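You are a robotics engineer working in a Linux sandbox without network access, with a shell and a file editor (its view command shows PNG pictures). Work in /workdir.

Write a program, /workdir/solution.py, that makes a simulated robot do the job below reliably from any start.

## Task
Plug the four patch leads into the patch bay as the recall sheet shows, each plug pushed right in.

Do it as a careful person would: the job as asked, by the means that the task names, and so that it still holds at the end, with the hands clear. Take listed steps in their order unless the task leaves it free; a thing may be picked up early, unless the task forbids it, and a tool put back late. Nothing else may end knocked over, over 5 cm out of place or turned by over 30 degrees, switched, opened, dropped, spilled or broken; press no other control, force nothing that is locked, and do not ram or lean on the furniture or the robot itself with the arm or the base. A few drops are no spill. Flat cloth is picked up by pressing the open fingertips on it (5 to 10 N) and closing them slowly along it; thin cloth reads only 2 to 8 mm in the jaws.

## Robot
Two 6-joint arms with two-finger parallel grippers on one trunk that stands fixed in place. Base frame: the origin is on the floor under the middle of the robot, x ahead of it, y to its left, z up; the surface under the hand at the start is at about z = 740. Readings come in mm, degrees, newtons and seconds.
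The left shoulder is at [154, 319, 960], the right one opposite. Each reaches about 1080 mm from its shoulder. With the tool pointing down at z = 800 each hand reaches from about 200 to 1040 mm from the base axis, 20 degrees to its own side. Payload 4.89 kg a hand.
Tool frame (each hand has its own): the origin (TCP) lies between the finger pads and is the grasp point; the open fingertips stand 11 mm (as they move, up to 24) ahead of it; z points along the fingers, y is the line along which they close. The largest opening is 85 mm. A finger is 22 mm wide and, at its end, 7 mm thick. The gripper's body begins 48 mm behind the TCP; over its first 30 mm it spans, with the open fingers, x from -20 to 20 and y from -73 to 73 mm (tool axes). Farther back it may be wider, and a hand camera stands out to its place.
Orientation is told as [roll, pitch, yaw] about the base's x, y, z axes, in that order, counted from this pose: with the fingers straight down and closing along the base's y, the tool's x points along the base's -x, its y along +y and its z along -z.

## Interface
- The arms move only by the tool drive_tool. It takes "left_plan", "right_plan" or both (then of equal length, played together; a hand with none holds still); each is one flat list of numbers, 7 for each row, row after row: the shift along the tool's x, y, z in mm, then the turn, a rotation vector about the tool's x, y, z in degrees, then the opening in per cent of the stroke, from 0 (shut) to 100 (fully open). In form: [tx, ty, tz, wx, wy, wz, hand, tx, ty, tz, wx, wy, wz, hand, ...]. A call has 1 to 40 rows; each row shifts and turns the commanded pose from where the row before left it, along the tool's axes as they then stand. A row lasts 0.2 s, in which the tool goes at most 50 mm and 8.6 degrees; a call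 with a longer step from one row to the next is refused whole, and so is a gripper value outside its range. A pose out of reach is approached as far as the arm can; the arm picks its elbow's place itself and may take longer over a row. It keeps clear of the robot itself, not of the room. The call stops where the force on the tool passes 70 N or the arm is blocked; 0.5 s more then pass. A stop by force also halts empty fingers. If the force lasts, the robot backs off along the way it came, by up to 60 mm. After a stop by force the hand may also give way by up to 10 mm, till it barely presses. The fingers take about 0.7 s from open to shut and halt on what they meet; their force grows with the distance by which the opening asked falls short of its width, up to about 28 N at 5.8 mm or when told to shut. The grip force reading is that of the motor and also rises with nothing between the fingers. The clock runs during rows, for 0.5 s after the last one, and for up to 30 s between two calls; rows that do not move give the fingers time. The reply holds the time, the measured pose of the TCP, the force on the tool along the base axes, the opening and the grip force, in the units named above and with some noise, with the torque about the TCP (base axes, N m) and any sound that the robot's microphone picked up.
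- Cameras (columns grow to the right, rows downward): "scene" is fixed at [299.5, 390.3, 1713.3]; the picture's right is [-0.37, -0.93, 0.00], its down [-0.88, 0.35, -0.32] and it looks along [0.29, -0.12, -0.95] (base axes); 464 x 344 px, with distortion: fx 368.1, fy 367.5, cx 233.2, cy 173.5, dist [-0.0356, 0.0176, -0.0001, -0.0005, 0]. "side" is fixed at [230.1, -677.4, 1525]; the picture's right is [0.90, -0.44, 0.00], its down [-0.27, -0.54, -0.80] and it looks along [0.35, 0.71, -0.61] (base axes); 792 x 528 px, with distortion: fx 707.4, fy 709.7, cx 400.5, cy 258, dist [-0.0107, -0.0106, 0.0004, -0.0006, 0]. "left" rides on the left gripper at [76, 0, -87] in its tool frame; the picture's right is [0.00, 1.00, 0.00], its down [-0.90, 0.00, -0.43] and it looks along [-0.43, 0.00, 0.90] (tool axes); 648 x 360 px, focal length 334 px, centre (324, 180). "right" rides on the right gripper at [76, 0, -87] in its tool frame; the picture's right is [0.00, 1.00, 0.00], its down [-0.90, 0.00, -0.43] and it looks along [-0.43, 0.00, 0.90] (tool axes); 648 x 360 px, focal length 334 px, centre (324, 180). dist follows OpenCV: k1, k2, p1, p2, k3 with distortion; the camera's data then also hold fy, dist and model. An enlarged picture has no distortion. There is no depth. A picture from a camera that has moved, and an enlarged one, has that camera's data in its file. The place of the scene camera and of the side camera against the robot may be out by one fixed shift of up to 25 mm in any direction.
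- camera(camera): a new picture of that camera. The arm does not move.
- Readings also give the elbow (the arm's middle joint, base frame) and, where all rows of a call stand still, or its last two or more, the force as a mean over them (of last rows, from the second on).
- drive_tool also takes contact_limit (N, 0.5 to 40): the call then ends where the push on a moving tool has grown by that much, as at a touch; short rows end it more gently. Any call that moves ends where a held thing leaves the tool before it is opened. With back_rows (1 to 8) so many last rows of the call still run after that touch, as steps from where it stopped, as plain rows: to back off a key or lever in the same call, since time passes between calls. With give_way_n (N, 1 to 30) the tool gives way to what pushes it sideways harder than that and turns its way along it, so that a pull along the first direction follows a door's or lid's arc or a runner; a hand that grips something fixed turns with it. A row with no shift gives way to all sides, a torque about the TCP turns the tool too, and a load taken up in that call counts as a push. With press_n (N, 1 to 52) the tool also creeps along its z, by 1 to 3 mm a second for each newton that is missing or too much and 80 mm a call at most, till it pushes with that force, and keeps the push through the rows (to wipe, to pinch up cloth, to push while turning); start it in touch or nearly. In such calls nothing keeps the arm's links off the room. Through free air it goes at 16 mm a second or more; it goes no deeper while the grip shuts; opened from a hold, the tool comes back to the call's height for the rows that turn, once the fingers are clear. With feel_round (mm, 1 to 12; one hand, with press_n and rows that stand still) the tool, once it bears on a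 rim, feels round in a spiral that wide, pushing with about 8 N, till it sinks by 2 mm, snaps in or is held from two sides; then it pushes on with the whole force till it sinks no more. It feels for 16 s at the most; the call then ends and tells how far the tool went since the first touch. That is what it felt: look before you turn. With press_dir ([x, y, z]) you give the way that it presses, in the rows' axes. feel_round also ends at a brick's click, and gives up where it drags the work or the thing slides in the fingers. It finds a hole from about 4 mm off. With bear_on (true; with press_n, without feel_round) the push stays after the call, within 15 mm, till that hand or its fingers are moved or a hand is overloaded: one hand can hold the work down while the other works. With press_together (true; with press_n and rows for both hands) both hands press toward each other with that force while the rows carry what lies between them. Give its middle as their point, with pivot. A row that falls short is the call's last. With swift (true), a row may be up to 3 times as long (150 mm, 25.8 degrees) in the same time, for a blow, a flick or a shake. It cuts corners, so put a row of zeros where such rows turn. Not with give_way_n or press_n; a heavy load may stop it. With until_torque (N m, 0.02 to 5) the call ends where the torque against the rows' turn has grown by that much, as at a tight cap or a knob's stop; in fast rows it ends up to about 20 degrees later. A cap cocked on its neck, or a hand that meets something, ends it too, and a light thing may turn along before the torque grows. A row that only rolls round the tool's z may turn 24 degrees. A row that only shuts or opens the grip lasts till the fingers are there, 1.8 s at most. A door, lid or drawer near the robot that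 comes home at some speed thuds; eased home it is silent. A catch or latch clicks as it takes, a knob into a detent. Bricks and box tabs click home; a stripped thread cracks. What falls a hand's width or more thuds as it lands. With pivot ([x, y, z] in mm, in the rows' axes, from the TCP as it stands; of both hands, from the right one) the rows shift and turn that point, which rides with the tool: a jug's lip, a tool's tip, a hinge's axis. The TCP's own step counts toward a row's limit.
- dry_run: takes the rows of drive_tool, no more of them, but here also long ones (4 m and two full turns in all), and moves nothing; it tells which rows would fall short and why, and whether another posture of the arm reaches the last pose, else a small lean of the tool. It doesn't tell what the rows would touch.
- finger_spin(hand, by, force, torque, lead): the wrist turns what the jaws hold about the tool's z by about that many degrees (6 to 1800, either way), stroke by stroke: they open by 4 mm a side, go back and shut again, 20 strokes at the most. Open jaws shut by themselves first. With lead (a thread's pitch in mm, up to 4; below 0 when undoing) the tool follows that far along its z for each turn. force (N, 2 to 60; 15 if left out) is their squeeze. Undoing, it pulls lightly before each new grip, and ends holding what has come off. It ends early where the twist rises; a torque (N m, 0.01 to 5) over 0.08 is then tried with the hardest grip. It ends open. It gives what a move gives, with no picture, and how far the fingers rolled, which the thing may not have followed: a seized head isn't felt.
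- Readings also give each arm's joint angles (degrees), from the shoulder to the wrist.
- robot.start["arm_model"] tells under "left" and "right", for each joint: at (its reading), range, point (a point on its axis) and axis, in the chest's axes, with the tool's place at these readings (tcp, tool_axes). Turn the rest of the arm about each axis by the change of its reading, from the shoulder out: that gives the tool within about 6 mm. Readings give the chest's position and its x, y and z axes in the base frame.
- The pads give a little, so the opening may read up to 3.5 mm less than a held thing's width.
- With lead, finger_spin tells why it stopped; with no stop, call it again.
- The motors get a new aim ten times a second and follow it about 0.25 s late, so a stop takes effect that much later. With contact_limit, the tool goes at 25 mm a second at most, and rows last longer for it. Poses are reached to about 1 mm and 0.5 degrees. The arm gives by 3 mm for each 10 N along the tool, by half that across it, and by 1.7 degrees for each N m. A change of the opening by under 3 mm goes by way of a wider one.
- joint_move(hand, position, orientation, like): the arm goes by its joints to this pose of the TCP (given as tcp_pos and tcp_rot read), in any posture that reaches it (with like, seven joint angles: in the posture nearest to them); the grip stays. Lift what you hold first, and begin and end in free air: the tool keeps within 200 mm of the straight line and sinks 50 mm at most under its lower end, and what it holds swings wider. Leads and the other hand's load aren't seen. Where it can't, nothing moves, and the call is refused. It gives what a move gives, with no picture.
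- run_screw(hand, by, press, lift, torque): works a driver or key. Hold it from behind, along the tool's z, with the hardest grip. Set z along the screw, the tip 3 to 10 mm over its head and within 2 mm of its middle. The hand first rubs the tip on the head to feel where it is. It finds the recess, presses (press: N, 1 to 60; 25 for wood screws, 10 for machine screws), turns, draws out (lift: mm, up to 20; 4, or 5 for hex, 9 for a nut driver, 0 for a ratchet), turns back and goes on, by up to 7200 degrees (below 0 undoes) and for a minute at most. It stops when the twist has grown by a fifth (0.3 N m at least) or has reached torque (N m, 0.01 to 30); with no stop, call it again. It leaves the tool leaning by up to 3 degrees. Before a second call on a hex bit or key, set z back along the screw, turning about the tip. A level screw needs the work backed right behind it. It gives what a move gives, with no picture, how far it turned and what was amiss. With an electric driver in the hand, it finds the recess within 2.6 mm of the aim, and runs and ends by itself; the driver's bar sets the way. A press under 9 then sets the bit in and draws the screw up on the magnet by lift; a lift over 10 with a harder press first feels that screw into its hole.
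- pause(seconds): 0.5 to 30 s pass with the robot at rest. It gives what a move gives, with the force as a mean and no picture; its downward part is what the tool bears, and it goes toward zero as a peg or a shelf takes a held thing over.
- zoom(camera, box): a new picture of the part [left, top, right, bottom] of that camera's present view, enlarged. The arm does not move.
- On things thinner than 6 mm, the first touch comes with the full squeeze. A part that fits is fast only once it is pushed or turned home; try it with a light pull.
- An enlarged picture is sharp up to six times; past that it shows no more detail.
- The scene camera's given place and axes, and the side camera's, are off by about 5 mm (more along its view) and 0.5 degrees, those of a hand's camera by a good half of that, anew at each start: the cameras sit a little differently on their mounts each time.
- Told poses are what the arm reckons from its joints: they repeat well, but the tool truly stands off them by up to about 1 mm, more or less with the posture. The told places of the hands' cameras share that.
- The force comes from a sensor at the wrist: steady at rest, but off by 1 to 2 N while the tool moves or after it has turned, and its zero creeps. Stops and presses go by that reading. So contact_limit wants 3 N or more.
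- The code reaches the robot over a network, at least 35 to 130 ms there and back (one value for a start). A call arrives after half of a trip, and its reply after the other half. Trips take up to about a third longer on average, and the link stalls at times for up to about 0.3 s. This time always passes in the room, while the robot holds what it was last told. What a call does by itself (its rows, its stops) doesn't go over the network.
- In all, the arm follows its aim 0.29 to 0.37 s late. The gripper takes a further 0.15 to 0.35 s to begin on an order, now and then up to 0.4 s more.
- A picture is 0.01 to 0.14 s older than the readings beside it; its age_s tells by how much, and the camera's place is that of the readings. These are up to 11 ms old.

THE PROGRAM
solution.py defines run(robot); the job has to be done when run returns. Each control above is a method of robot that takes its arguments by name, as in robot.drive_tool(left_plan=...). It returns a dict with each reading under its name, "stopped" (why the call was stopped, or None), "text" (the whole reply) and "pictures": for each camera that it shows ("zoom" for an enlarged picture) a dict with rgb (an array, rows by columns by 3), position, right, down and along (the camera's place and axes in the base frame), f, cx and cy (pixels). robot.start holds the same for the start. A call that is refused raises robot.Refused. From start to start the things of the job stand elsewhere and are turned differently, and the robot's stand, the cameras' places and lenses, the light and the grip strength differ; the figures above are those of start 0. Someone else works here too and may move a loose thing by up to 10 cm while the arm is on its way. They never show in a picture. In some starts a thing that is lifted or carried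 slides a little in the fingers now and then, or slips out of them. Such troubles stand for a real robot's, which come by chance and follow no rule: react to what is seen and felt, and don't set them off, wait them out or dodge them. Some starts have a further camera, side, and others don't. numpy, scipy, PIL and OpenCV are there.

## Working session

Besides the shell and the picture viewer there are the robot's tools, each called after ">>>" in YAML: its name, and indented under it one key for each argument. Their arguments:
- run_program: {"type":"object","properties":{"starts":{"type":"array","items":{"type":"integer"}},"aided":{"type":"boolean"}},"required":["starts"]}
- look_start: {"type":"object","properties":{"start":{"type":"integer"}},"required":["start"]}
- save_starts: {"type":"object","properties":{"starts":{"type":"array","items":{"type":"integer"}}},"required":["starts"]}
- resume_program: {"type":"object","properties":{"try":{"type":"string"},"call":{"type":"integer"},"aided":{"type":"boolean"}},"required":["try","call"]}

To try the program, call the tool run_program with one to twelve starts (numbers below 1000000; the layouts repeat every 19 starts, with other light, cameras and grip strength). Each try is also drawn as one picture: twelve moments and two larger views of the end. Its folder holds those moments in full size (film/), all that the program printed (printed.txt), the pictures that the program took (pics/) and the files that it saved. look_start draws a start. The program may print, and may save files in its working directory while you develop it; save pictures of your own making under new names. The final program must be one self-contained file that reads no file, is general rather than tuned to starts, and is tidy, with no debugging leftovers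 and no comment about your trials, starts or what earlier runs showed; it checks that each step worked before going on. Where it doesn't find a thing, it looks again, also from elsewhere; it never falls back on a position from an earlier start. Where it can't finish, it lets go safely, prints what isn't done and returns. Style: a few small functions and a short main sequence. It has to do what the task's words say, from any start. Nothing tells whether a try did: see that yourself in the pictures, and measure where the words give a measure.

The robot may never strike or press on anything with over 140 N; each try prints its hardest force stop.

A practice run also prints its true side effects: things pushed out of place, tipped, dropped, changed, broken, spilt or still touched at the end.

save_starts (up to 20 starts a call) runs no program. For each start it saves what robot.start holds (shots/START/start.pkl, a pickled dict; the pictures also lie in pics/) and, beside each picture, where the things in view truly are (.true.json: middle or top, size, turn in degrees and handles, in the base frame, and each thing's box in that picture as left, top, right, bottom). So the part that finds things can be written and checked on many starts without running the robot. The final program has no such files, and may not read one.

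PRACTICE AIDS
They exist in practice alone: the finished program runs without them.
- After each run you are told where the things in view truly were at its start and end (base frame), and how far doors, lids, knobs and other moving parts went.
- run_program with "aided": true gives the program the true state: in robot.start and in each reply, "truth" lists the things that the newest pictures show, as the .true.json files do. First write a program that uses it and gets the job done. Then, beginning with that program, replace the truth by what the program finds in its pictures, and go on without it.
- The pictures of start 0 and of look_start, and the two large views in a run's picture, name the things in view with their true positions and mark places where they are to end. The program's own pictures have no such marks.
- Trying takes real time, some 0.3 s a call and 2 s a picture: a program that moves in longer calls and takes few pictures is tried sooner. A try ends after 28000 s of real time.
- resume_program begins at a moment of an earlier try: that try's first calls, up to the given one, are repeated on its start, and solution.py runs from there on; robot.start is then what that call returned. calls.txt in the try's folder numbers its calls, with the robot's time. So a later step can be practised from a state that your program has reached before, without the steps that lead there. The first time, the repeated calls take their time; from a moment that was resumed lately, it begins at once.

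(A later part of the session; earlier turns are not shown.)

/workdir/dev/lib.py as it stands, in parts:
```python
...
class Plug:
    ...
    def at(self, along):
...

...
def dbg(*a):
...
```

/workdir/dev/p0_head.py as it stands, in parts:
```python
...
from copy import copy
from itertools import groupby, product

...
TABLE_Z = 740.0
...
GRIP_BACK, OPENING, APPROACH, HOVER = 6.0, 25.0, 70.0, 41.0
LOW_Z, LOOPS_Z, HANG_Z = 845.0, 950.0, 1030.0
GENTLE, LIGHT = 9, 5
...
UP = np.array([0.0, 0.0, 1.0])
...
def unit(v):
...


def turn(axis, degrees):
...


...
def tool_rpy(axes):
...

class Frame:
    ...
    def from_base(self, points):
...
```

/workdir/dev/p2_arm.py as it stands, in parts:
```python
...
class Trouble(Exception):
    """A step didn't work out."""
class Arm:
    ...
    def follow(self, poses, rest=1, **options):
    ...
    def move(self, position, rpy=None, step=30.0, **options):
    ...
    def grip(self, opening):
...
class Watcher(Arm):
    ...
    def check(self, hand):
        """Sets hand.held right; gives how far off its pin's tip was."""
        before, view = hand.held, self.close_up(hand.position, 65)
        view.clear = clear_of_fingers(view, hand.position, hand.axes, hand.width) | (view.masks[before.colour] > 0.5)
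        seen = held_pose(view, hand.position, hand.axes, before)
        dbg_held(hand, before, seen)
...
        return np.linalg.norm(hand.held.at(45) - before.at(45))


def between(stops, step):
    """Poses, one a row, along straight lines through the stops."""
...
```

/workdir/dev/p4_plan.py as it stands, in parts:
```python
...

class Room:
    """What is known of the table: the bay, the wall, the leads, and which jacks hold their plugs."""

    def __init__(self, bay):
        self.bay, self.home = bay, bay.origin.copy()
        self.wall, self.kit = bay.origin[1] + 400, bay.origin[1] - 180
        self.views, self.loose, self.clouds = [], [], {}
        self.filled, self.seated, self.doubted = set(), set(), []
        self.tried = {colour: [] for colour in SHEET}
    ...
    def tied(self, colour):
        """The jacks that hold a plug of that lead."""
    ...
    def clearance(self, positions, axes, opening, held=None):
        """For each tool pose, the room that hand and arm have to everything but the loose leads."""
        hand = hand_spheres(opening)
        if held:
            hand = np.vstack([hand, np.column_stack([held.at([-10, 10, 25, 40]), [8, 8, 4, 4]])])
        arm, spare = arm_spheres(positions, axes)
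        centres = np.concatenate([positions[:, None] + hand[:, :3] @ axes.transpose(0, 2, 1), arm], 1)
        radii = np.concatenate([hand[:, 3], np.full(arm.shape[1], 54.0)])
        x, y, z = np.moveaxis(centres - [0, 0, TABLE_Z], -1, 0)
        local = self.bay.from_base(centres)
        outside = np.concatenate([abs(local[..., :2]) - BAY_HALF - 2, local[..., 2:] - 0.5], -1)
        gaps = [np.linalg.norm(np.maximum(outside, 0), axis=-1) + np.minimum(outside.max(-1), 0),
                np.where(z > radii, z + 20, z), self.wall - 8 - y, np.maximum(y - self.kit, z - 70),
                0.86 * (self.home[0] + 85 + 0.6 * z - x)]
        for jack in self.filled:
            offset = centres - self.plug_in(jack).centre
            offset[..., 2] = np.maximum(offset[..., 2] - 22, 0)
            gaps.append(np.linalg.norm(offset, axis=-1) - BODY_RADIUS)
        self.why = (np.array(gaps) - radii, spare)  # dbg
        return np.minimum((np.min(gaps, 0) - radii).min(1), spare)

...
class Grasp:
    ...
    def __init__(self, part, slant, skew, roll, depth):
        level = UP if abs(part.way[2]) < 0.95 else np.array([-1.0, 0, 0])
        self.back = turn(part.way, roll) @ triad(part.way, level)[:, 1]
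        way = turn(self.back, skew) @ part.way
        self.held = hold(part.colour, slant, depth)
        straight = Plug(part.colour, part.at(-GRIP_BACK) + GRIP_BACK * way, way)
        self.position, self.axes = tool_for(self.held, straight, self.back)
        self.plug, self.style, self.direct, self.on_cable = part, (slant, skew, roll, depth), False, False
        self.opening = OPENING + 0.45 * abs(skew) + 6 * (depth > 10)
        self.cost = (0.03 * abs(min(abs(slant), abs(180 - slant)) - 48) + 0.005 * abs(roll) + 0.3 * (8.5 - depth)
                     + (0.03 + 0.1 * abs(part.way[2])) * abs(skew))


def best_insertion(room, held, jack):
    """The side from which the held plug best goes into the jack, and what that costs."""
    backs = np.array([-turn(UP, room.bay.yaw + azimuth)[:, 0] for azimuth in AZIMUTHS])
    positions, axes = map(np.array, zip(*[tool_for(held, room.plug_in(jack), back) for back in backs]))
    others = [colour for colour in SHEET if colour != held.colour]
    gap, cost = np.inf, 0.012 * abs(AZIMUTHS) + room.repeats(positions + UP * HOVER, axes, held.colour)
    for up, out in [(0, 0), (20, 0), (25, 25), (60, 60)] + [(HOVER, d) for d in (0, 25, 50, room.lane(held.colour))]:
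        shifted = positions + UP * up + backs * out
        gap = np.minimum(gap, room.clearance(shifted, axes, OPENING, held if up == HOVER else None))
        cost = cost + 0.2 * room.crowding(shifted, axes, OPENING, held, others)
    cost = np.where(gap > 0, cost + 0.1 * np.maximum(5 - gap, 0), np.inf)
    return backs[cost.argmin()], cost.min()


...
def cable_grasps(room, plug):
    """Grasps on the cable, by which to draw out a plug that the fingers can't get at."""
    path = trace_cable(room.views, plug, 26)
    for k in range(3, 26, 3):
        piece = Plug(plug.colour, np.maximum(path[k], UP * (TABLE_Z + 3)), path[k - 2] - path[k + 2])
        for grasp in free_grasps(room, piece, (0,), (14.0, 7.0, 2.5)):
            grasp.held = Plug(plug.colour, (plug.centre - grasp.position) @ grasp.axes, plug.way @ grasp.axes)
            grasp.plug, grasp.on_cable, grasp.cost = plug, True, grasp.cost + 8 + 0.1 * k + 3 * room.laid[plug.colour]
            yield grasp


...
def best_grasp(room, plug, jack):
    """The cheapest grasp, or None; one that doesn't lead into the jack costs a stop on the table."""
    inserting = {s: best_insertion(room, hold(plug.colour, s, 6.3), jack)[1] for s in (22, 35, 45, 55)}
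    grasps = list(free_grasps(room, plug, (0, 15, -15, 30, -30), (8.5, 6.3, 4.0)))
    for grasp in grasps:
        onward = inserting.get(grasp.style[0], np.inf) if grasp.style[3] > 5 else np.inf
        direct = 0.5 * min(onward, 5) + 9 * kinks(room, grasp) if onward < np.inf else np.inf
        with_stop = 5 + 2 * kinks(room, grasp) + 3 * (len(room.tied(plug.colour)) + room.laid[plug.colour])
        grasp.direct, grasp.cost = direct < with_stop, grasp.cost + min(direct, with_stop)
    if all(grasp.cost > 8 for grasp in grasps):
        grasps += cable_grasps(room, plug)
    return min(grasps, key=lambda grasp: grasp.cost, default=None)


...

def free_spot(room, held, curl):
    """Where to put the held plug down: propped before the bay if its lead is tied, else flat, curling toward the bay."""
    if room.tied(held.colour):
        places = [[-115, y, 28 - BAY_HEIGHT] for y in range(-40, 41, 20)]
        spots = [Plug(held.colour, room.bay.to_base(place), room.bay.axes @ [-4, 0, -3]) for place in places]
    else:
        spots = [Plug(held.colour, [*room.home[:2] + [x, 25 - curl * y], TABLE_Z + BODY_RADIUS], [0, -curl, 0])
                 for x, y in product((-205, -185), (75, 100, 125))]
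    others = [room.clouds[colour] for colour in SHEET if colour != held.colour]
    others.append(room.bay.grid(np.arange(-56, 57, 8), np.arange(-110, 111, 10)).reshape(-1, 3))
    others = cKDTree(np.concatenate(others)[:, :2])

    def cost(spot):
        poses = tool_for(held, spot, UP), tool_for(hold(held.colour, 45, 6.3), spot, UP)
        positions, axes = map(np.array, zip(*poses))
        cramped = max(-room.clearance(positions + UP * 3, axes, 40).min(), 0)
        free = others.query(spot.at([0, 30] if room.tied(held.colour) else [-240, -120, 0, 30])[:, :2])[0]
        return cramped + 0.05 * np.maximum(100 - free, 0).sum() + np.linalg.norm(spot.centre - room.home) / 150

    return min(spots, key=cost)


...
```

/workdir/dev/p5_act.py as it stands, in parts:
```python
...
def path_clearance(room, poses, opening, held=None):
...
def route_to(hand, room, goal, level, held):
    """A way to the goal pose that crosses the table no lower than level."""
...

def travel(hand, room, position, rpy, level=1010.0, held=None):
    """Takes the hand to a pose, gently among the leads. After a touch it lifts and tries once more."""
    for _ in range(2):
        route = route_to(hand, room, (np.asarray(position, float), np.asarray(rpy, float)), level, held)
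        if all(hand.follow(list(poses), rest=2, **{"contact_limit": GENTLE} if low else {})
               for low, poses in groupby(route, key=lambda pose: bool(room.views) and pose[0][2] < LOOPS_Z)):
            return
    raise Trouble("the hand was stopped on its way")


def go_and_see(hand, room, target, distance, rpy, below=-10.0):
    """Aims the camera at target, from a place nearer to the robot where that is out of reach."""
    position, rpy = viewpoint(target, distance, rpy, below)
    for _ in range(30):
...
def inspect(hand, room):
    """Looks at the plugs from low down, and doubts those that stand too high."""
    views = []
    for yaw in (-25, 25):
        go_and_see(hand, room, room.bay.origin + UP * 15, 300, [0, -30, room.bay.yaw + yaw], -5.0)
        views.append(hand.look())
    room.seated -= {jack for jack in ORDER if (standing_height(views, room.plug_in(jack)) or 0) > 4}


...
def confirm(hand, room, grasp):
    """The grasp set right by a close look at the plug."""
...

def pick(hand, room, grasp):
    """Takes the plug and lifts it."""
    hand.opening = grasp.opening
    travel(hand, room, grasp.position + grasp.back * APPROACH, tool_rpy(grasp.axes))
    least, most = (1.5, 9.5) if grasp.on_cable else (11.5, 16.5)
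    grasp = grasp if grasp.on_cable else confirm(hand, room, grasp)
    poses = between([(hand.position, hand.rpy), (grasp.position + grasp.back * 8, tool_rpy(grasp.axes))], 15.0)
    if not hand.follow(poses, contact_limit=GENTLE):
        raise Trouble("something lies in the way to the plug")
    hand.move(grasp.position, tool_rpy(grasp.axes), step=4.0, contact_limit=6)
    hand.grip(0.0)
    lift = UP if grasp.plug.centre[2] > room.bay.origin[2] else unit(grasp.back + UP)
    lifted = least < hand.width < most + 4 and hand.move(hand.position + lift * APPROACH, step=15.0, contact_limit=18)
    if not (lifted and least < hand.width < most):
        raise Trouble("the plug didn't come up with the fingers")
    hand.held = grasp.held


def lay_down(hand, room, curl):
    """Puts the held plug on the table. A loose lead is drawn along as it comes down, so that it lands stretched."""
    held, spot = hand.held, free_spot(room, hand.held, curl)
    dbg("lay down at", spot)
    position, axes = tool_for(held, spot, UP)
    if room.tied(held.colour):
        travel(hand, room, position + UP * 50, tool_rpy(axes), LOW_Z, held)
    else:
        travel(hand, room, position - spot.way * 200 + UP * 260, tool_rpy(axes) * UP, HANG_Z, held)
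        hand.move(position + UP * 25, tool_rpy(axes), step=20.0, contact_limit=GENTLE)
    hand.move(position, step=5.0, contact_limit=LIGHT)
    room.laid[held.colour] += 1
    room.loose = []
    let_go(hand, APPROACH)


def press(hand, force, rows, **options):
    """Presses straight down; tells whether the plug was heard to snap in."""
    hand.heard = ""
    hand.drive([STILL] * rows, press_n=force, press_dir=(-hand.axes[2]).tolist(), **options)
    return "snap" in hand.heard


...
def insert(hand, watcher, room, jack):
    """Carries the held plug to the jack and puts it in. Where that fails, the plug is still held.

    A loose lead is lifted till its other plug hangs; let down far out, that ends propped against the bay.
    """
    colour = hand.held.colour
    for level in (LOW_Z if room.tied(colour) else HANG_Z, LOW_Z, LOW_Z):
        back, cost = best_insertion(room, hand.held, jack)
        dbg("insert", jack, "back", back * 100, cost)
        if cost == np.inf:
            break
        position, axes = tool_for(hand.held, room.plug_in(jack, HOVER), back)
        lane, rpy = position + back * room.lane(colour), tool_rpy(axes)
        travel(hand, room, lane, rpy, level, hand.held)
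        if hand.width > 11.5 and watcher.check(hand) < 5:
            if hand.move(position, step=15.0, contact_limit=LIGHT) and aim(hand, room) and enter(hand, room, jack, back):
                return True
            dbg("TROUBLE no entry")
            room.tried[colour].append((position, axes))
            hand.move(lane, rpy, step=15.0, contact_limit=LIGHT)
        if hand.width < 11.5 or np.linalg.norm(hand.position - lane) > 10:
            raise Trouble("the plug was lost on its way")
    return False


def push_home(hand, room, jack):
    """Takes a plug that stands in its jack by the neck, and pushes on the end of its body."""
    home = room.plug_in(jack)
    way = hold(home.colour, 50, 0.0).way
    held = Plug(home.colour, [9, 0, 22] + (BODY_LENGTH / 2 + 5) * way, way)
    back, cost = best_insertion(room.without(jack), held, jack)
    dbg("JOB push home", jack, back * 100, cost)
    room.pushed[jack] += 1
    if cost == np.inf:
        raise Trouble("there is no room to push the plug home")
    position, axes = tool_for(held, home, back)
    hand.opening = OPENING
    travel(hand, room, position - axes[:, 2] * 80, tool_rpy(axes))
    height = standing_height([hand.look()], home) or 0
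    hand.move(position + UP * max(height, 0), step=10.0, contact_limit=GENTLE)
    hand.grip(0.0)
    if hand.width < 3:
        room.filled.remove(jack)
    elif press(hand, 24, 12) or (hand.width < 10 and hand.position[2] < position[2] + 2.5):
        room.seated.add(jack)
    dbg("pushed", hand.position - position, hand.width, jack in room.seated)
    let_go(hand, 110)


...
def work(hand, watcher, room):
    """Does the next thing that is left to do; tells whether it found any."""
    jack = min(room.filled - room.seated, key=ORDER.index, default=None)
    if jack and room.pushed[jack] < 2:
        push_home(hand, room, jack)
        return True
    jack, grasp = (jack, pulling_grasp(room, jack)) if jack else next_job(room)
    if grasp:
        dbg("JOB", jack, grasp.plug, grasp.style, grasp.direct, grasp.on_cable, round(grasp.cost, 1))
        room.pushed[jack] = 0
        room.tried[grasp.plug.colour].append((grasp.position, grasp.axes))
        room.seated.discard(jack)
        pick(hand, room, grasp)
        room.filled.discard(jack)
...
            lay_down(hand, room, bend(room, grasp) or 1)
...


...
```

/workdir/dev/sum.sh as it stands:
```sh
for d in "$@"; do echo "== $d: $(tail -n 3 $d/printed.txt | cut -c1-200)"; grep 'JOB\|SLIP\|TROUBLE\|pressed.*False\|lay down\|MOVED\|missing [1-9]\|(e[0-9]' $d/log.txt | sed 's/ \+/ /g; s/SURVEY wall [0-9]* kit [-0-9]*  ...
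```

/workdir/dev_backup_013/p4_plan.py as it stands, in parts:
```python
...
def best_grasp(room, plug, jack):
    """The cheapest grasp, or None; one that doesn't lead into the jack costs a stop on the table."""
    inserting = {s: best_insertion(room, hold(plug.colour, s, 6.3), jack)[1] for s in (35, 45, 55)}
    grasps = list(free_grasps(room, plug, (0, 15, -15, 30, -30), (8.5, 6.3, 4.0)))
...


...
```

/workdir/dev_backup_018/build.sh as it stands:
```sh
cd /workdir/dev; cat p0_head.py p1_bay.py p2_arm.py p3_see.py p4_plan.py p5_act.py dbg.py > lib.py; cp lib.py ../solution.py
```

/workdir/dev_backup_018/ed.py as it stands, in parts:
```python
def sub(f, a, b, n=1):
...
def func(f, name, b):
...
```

```bash
cd /workdir/dev; cp -r ../dev ../dev_backup_022; python3 - <<'E'
from ed import *
# the wrist must stay off the table
sub('p4_plan.py','''np.where(z > radii, z + 20, z), self.wall''','''np.where(floor > radii, floor + 20, floor), self.wall''')
sub('p4_plan.py','''        local = self.bay.from_base(centres)
''','''        floor = z - 26 * (np.arange(len(radii)) >= len(hand))  # the wrist's housings stand out below
        local = self.bay.from_base(centres)
''')
sub('p4_plan.py','''    backs = np.array([-turn(UP, room.bay.yaw''','''    if not 28 < slant_of(held) < 70:  # any flatter, the wrist would sag onto the table
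        return None, np.inf
    backs = np.array([-turn(UP, room.bay.yaw''')
sub('p4_plan.py','''class Room:''','''def slant_of(held):
    return np.degrees(np.arctan2(held.way[2], held.way[0]))


class Room:''')
sub('p4_plan.py','for s in (22, 35, 45, 55)}','for s in (35, 45, 55)}')
sub('p4_plan.py','(0, 15, -15, 30, -30), (8.5, 6.3, 4.0)','(0, 15, -15, 30, -30), (11.0, 8.5, 6.3, 4.0)')
sub('p4_plan.py','6 * (depth > 10)','6 * (depth > 12)')
sub('p4_plan.py','''    for k in range(3, 26, 3):''','''    for k in range(3, 13 if room.tied(plug.colour) else 26, 3):''')
sub('p4_plan.py','''                 for x, y in product((-205, -185), (75, 100, 125))]''','''                 for x, y in product((-165,) if dangles(held) else (-205, -185), (75, 100, 125))]''')
sub('p4_plan.py','''def free_spot(''','''def dangles(held):
    """Whether the lead is held so far from its plug that both its ends hang down."""
    return np.linalg.norm(held.centre) > 90


def free_spot(''')
sub('p5_act.py','''position - spot.way * 200 + UP * 260''','''position + spot.way * (200 if dangles(held) else -200) + UP * 260''')
sub('p5_act.py','dbg("insert", jack, "back", back * 100, cost)','dbg("insert", jack, "back", back, cost)')
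sub('p5_act.py','dbg("JOB push home", jack, back * 100, cost)','dbg("JOB push home", jack, round(cost, 1))')
sub('p5_act.py','or 0) > 4}','or 0) > 3}')
sub('p2_arm.py','''        hand.held = seen if seen.quality > 0.35 else before
        return np.linalg.norm(hand.held.at(45) - before.at(45))''','''        if seen.quality < 0.35:
            return 0.0
        hand.held = seen if 0 < slant_of(seen) < 70 else before
        return np.linalg.norm(seen.at(45) - before.at(45))''')
func('p5_act.py','travel','''
def travel(hand, room, position, rpy, level=1010.0, held=None):
    """Takes the hand to a pose, gently among the leads. After a touch it lifts and tries once more."""
    careful = lambda pose: bool(held or room.views and pose[0][2] < LOOPS_Z)
    for _ in range(2):
        route = route_to(hand, room, (np.asarray(position, float), np.asarray(rpy, float)), level, held)
        if all(hand.follow(list(poses), rest=2, **{"contact_limit": GENTLE} if slow else {})
               for slow, poses in groupby(route, key=careful)):
            return
        if held and (np.linalg.norm(hand.force) > 6 or hand.width < 1.5):
            break
    raise Trouble("the hand was stopped on its way")
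''')
func('p5_act.py','pick','''
def pick(hand, room, grasp):
    """Takes the plug and lifts it a little."""
    hand.opening = grasp.opening
    travel(hand, room, grasp.position + grasp.back * APPROACH, tool_rpy(grasp.axes))
    least, most = (1.5, 9.5) if grasp.on_cable else (11.5, 16.5)
    grasp = grasp if grasp.on_cable else confirm(hand, room, grasp)
    poses = between([(hand.position, hand.rpy), (grasp.position + grasp.back * 8, tool_rpy(grasp.axes))], 15.0)
    if not hand.follow(poses, contact_limit=GENTLE):
        raise Trouble("something lies in the way to the plug")
    hand.move(grasp.position, tool_rpy(grasp.axes), step=4.0, contact_limit=6)
    hand.grip(0.0)
    way = UP if grasp.plug.centre[2] > room.bay.origin[2] else unit(grasp.back + UP)
    lifted = least < hand.width < most + 4 and hand.move(hand.position + way * 35, step=15.0, contact_limit=18)
    if not (lifted and least < hand.width < most):
        raise Trouble("the plug didn't come up with the fingers")
    hand.move(hand.position + way * 35, step=15.0, contact_limit=3.5)
    hand.held = grasp.held


def hoist(hand, room):
    """Lifts a loose lead till it hangs; tells whether it came freely.

    Where it is caught, the hand pulls from straight above that place, so as not to drag the bay along.
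    """
    hardest = 0.0
    for _ in range(16):
        pull, height = hand.force, hand.position[2] - TABLE_Z
        hardest = max(hardest, np.linalg.norm(pull))
        if hardest > 24 or hand.width < 1.5:
            break
        if np.linalg.norm(pull[:2]) > max(1.5, -0.3 * pull[2]):
            aside = pull[:2] * height / max(-pull[2], np.linalg.norm(pull[:2]) * height / 120)
            rise = np.hypot(height, np.linalg.norm(aside)) - height - 8
            dbg("CAUGHT", pull, aside, rise)
            travel(hand, room, hand.position + [*aside, rise], hand.rpy, 0.0, hand.held)
        poses = between([(hand.position, hand.rpy), ([*hand.position[:2], HANG_Z], hand.rpy)], 15.0)
        poses = list(takewhile(lambda pose: path_clearance(room, [pose], hand.width) > -5, poses))
        if hand.follow(poses, contact_limit=3.5):
            return hardest < 6
    raise Trouble("the lead is caught or was lost")
''')
sub('p0_head.py','groupby, product','groupby, product, takewhile')
sub('p5_act.py','''        if not (grasp.direct and insert(hand, watcher, room, jack)):''','''        came_freely = room.tied(grasp.plug.colour) or hoist(hand, room)
        if not (came_freely and grasp.direct and insert(hand, watcher, room, jack)):''')
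sub('sum.sh',"JOB\\|","JOB\\|CAUGHT\\|")
sub('sum.sh','''$(tail -n 3 $d/printed.txt | cut -c1-200)"''','''$(tail -n 3 $d/printed.txt | cut -c1-200) $(grep -o 'arm so far: [0-9]* N' $d/log.txt | tail -1)"''')
E
sed -n '/^def route_to/,/^def travel/p' p5_act.py | head -16; sh build.sh; python3 -c "import lib"
```

```text
def route_to(hand, room, goal, level, held):
    """A way to the goal pose that crosses the table no lower than level."""
    start, routes = (hand.position, hand.rpy), []
    for inward in (0.0, 0.5, 1.0):
        raised = [(p + max(level - p[2], 0) * np.array([-inward, -0.2 * inward, 1]), r) for p, r in (start, goal)]
        front = np.array([room.home[0] - 210, room.home[1] + 40, level])
        for via in ([], [(front, (start[1] + goal[1]) / 2)], [(front, start[1]), (front, goal[1])]):
            routes.append(between([start, raised[0], *via, raised[1], goal], 25.0 if held else 45.0))
    route = max(routes, key=lambda poses: min(path_clearance(room, poses, hand.width, held), 0.0))
    dbg_route(room, route, routes, path_clearance(room, route, hand.width, held))
    if path_clearance(room, route, hand.width, held) < min(path_clearance(room, [start], hand.width, held), 0) - 30:
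        raise Trouble("the arm has no room on its way")
    return route


def travel(hand, room, position, rpy, level=1010.0, held=None):
```

```bash
cd /workdir/dev && ls && cat build.sh && wc -l p*.py dbg.py && cat p0_head.py p1_bay.py
```

```text
base.py
build.sh
data5.py
dbg.py
det.py
e1.py
e2.py
e3.py
e4.py
ed.py
exp1.py
exp2.py
geo1.py
geo2.py
lib.py
log.txt
m.png
m1.png
mont.py
p0_head.py
p1_bay.py
p2_arm.py
p3_see.py
p4_plan.py
p5_act.py
rd.py
scenes0.png
scenes1.png
sum.sh
surv.py
sv.py
sv2.py
t1.py
t10.py
t11.py
t12.py
t13.py
t14.py
t15.py
t16.py
t17.py
t18.py
t19.py
t2.py
t20.py
t21.py
t22.py
t23.py
t24.py
t25.py
t26.py
t27.py
t28.py
t3.py
t4.py
t5.py
t6.py
t7.py
t8.py
t9.py
util.py
cd /workdir/dev; cat p0_head.py p1_bay.py p2_arm.py p3_see.py p4_plan.py p5_act.py dbg.py > lib.py; cp lib.py ../solution.py
   96 p0_head.py
   96 p1_bay.py
  144 p2_arm.py
  248 p3_see.py
  250 p4_plan.py
  356 p5_act.py
   54 dbg.py
 1244 total
"""Plugs four patch leads into the patch bay as the recall sheet shows, with the left hand."""
from collections import Counter
from copy import copy
from itertools import groupby, product, takewhile

import cv2
import numpy as np
from scipy.optimize import least_squares
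from scipy.spatial import cKDTree
from scipy.spatial.transform import Rotation

# What the recall sheet says, and the bay's labels (back row, front row; left to right).
SHEET = {"red": ("MIC", "COMP"), "yellow": ("BASS", "CH 3"),
         "blue": ("KEYS", "CH 1"), "green": ("AMP", "ECHO")}
LABELS = ["MIC", "BASS", "KEYS", "DRUM", "AMP", "ECHO", "COMP", "CH 1", "CH 2", "CH 3"]
ORDER = ["KEYS", "CH 1", "AMP", "BASS", "CH 3", "MIC", "COMP", "ECHO"]

# Sizes in mm. The bay's frame lies in the middle of its panel: x to the back, y to the left.
TABLE_Z = 740.0
BAY_HALF = np.array([56.0, 110.0])
BAY_HEIGHT = 50.0
JACKS = np.array([[x, y, 0.0] for x in (22, -22) for y in (74, 37, 0, -37, -74)])
PIN_LENGTH = 29.0
BODY_LENGTH, BODY_RADIUS = 31.0, 7.0
GRIP_BACK, OPENING, APPROACH, HOVER = 6.0, 25.0, 70.0, 41.0
LOW_Z, LOOPS_Z, HANG_Z = 845.0, 950.0, 1030.0
GENTLE, LIGHT = 9, 5
AZIMUTHS = np.arange(-80, 81, 10.0)
CAMERA = np.array([76.0, 0.0, -87.0])
SHOULDER = np.array([60.0, 420.0, 960.0])
STILL = [0.0] * 6
UP = np.array([0.0, 0.0, 1.0])
TOOL_DOWN = np.diag([-1.0, 1.0, -1.0])


# ---------------------------------------------------------------- geometry

def unit(v):
    return v / np.linalg.norm(v, axis=-1, keepdims=True)


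def turn(axis, degrees):
    return Rotation.from_rotvec(np.radians(degrees) * np.asarray(axis, float)).as_matrix()


def tool_axes(rpy):
    return Rotation.from_euler("xyz", rpy, degrees=True).as_matrix() @ TOOL_DOWN


def tool_rpy(axes):
    return Rotation.from_matrix(axes @ TOOL_DOWN).as_euler("xyz", degrees=True)


class Frame:
    """A level frame, given by its origin and its turn about the vertical."""

    def __init__(self, origin, yaw):
        self.origin, self.yaw, self.axes = np.array(origin, float), float(yaw), turn(UP, yaw)

    def to_base(self, points):
        return self.origin + np.asarray(points, float) @ self.axes.T

    def from_base(self, points):
        return (np.asarray(points, float) - self.origin) @ self.axes

    def grid(self, xs, ys):
        x, y = np.meshgrid(xs, ys, indexing="ij")
        return self.to_base(np.stack([x, y, 0 * x], -1))


class View:
    """A picture with its camera; mount is a correction (shift, turn) in the camera's axes."""

    def __init__(self, picture, mount=np.zeros(6)):
        self.picture, self.rgb = picture, picture["rgb"]
        axes = np.column_stack([picture[k] for k in ("right", "down", "along")])
        self.position = np.asarray(picture["position"], float) + axes @ mount[:3]
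        self.axes = axes @ turn(mount[3:], 1.0)
        self.focal = np.array([picture["f"], picture.get("fy", picture["f"])])
        self.centre = np.array([picture["cx"], picture["cy"]]) - 0.5
        self.dist = picture.get("dist", (0.0, 0.0))

    def project(self, points):
        local = (points - self.position) @ self.axes
        flat = local[..., :2] / np.maximum(local[..., 2:], 1.0)
        r2 = np.minimum((flat ** 2).sum(-1, keepdims=True), 2.0)
        return flat * (1 + self.dist[0] * r2 + self.dist[1] * r2 ** 2) * self.focal + self.centre

    def ray(self, pixels):
        flat = (pixels - self.centre) / self.focal
        return unit(flat @ self.axes[:, :2].T + self.axes[:, 2])

    def sample(self, image, points, outside=0.0):
        """The image's values where a two-dimensional array of points shows."""
        pixels = self.project(points).astype(np.float32)
        return cv2.remap(image, pixels, None, cv2.INTER_LINEAR, borderValue=(outside,) * 3)


# ---------------------------------------------------------------- finding the bay

def bay_pattern(step):
    """The bay from above as two layers: brightness, and blue against red."""
    x, y = np.meshgrid(np.arange(-60, 61, step), np.arange(-114, 115, step), indexing="ij")
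    panel = (abs(x) < 54) & (abs(y) < 100)
    strips = (abs(abs(x) - 43.5) < 6.5) & (abs(y) < 94)
    holes = np.hypot(x[..., None] - JACKS[:, 0], y[..., None] - JACKS[:, 1]).min(-1) < 3.6
    layers = [0.3 * panel + 0.6 * strips - 1.0 * holes, 1.0 * (panel & ~strips) + 0.5 * strips]
    return [cv2.GaussianBlur(np.float32(layer), (0, 0), 0.7) for layer in layers]


def spot_bay(view, centre, reach):
    """The best match of the bay within reach of centre, and how good it is (up to 1)."""
    step = 2.0
    pattern, span = bay_pattern(step), np.arange(-reach - 114, reach + 115, step)
    logs = np.log(view.rgb.astype(np.float32) + 8)
    layers = [logs[..., 1], logs[..., 2] - logs[..., 0]]
    grain = np.float32(np.indices((len(span), len(span))).sum(0) % 2) * 0.06  # blank areas must not match
    best = (None, -1.0)
    for yaw in np.arange(-60, 61, 3):
        frame = Frame([centre[0], centre[1], TABLE_Z + BAY_HEIGHT], yaw)
        grid = frame.grid(span, span)
        score = sum(cv2.matchTemplate(view.sample(a - a.mean(), grid) + grain, b, cv2.TM_CCOEFF_NORMED)
                    for a, b in zip(layers, pattern)) / 2
        i, j = np.unravel_index(score.argmax(), score.shape)
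        if score[i, j] > best[1]:
            best = (Frame(frame.to_base([span[i] + 60, span[j] + 114, 0]), yaw), float(score[i, j]))
    return best


def spot_holes(view, bay, reach):
    """Pixels of the free jacks, each sought within reach of where bay puts it."""
    step = 0.25
    span = np.arange(-reach - 6, reach + 6.1, step)
    radius = np.hypot(*np.meshgrid(*[np.arange(-6, 6.1, step)] * 2))
    disc = cv2.GaussianBlur(np.float32(radius > 3.4), (0, 0), 2.5)
    grey = np.log(view.rgb.astype(np.float32).mean(-1) + 20)
    found = {}
    for k, jack in enumerate(JACKS):
        frame = Frame(bay.to_base(jack), bay.yaw)
        patch = view.sample(grey, frame.grid(span, span), 4.0) - 4.0
        score = cv2.matchTemplate(patch, disc, cv2.TM_CCOEFF_NORMED, mask=np.float32(radius < 6))
        score = np.nan_to_num(score, nan=0, posinf=0, neginf=0)
        i, j = np.unravel_index(score.argmax(), score.shape)
        if score[i, j] > 0.8 and 0 < min(i, j) and max(i, j) < len(score) - 1:
            around = np.maximum(score - score[i, j] + 0.03, 0)
            offset = (np.indices(score.shape) * around).sum((1, 2)) / around.sum() * step - reach
            found[k] = view.project(frame.to_base([*offset, 0]))
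    return found


def calibrate(pictures, bay):
    """The bay's pose and the hand camera's mount that explain the jacks in all pictures."""
    seen = []
    for picture in pictures:
        view = View(picture)
        near, score = spot_bay(view, bay.origin, 30)
        if score > 0.45:
            seen.append((picture, spot_holes(view, near, 5)))
    seen = [(p, holes) for p, holes in seen if len(holes) >= 4]
    if len(seen) < 4:
        return None

    def misfit(x):
        jacks = Frame(x[:3], x[3]).to_base(JACKS)
        errors = [(View(p, x[4:]).project(jacks[list(h)]) - list(h.values())).ravel() for p, h in seen]
        return np.concatenate(errors + [x[4:7] / 10, x[7:] / 0.6])

    fit = least_squares(misfit, [*bay.origin, bay.yaw, 0, 0, 0, 0, 0, 0], loss="soft_l1", f_scale=0.5)
    dbg("calib", np.round(fit.x, 2), [len(h) for _, h in seen], np.median(abs(fit.fun)), np.std(fit.fun))
    return (Frame(fit.x[:3], fit.x[3]), fit.x[4:]) if np.median(abs(fit.fun)) < 1.0 else None


def second_mount(picture, bay):
    """The mount of another camera that puts the jacks where they show."""
    holes = spot_holes(View(picture), bay, 15)
    jacks, pixels = bay.to_base(JACKS[list(holes)]), np.reshape(list(holes.values()), (-1, 2))
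    misfit = lambda x: np.concatenate([(View(picture, x).project(jacks) - pixels).ravel(), x[:3] / 3, x[3:] / 0.3])
    dbg("second mount", len(holes))
    return least_squares(misfit, np.zeros(6), loss="soft_l1").x


def refit_bay(views, bay):
    """The pose near bay that puts the free jacks where they show, and how often each of them shows."""
    seen = [(view, holes) for view in views if (holes := spot_holes(view, bay, 6))]
    posed = lambda x: Frame(bay.origin + [x[0], x[1], 0], bay.yaw + x[2])

    def misfit(x):
        jacks = posed(x).to_base(JACKS)
        return np.concatenate([(v.project(jacks[list(h)]) - list(h.values())).ravel() for v, h in seen] + [0.1 * x])

    fit = least_squares(misfit, np.zeros(3), loss="soft_l1", f_scale=0.7)
    return posed(fit.x), Counter(LABELS[k] for _, holes in seen for k in holes)
```

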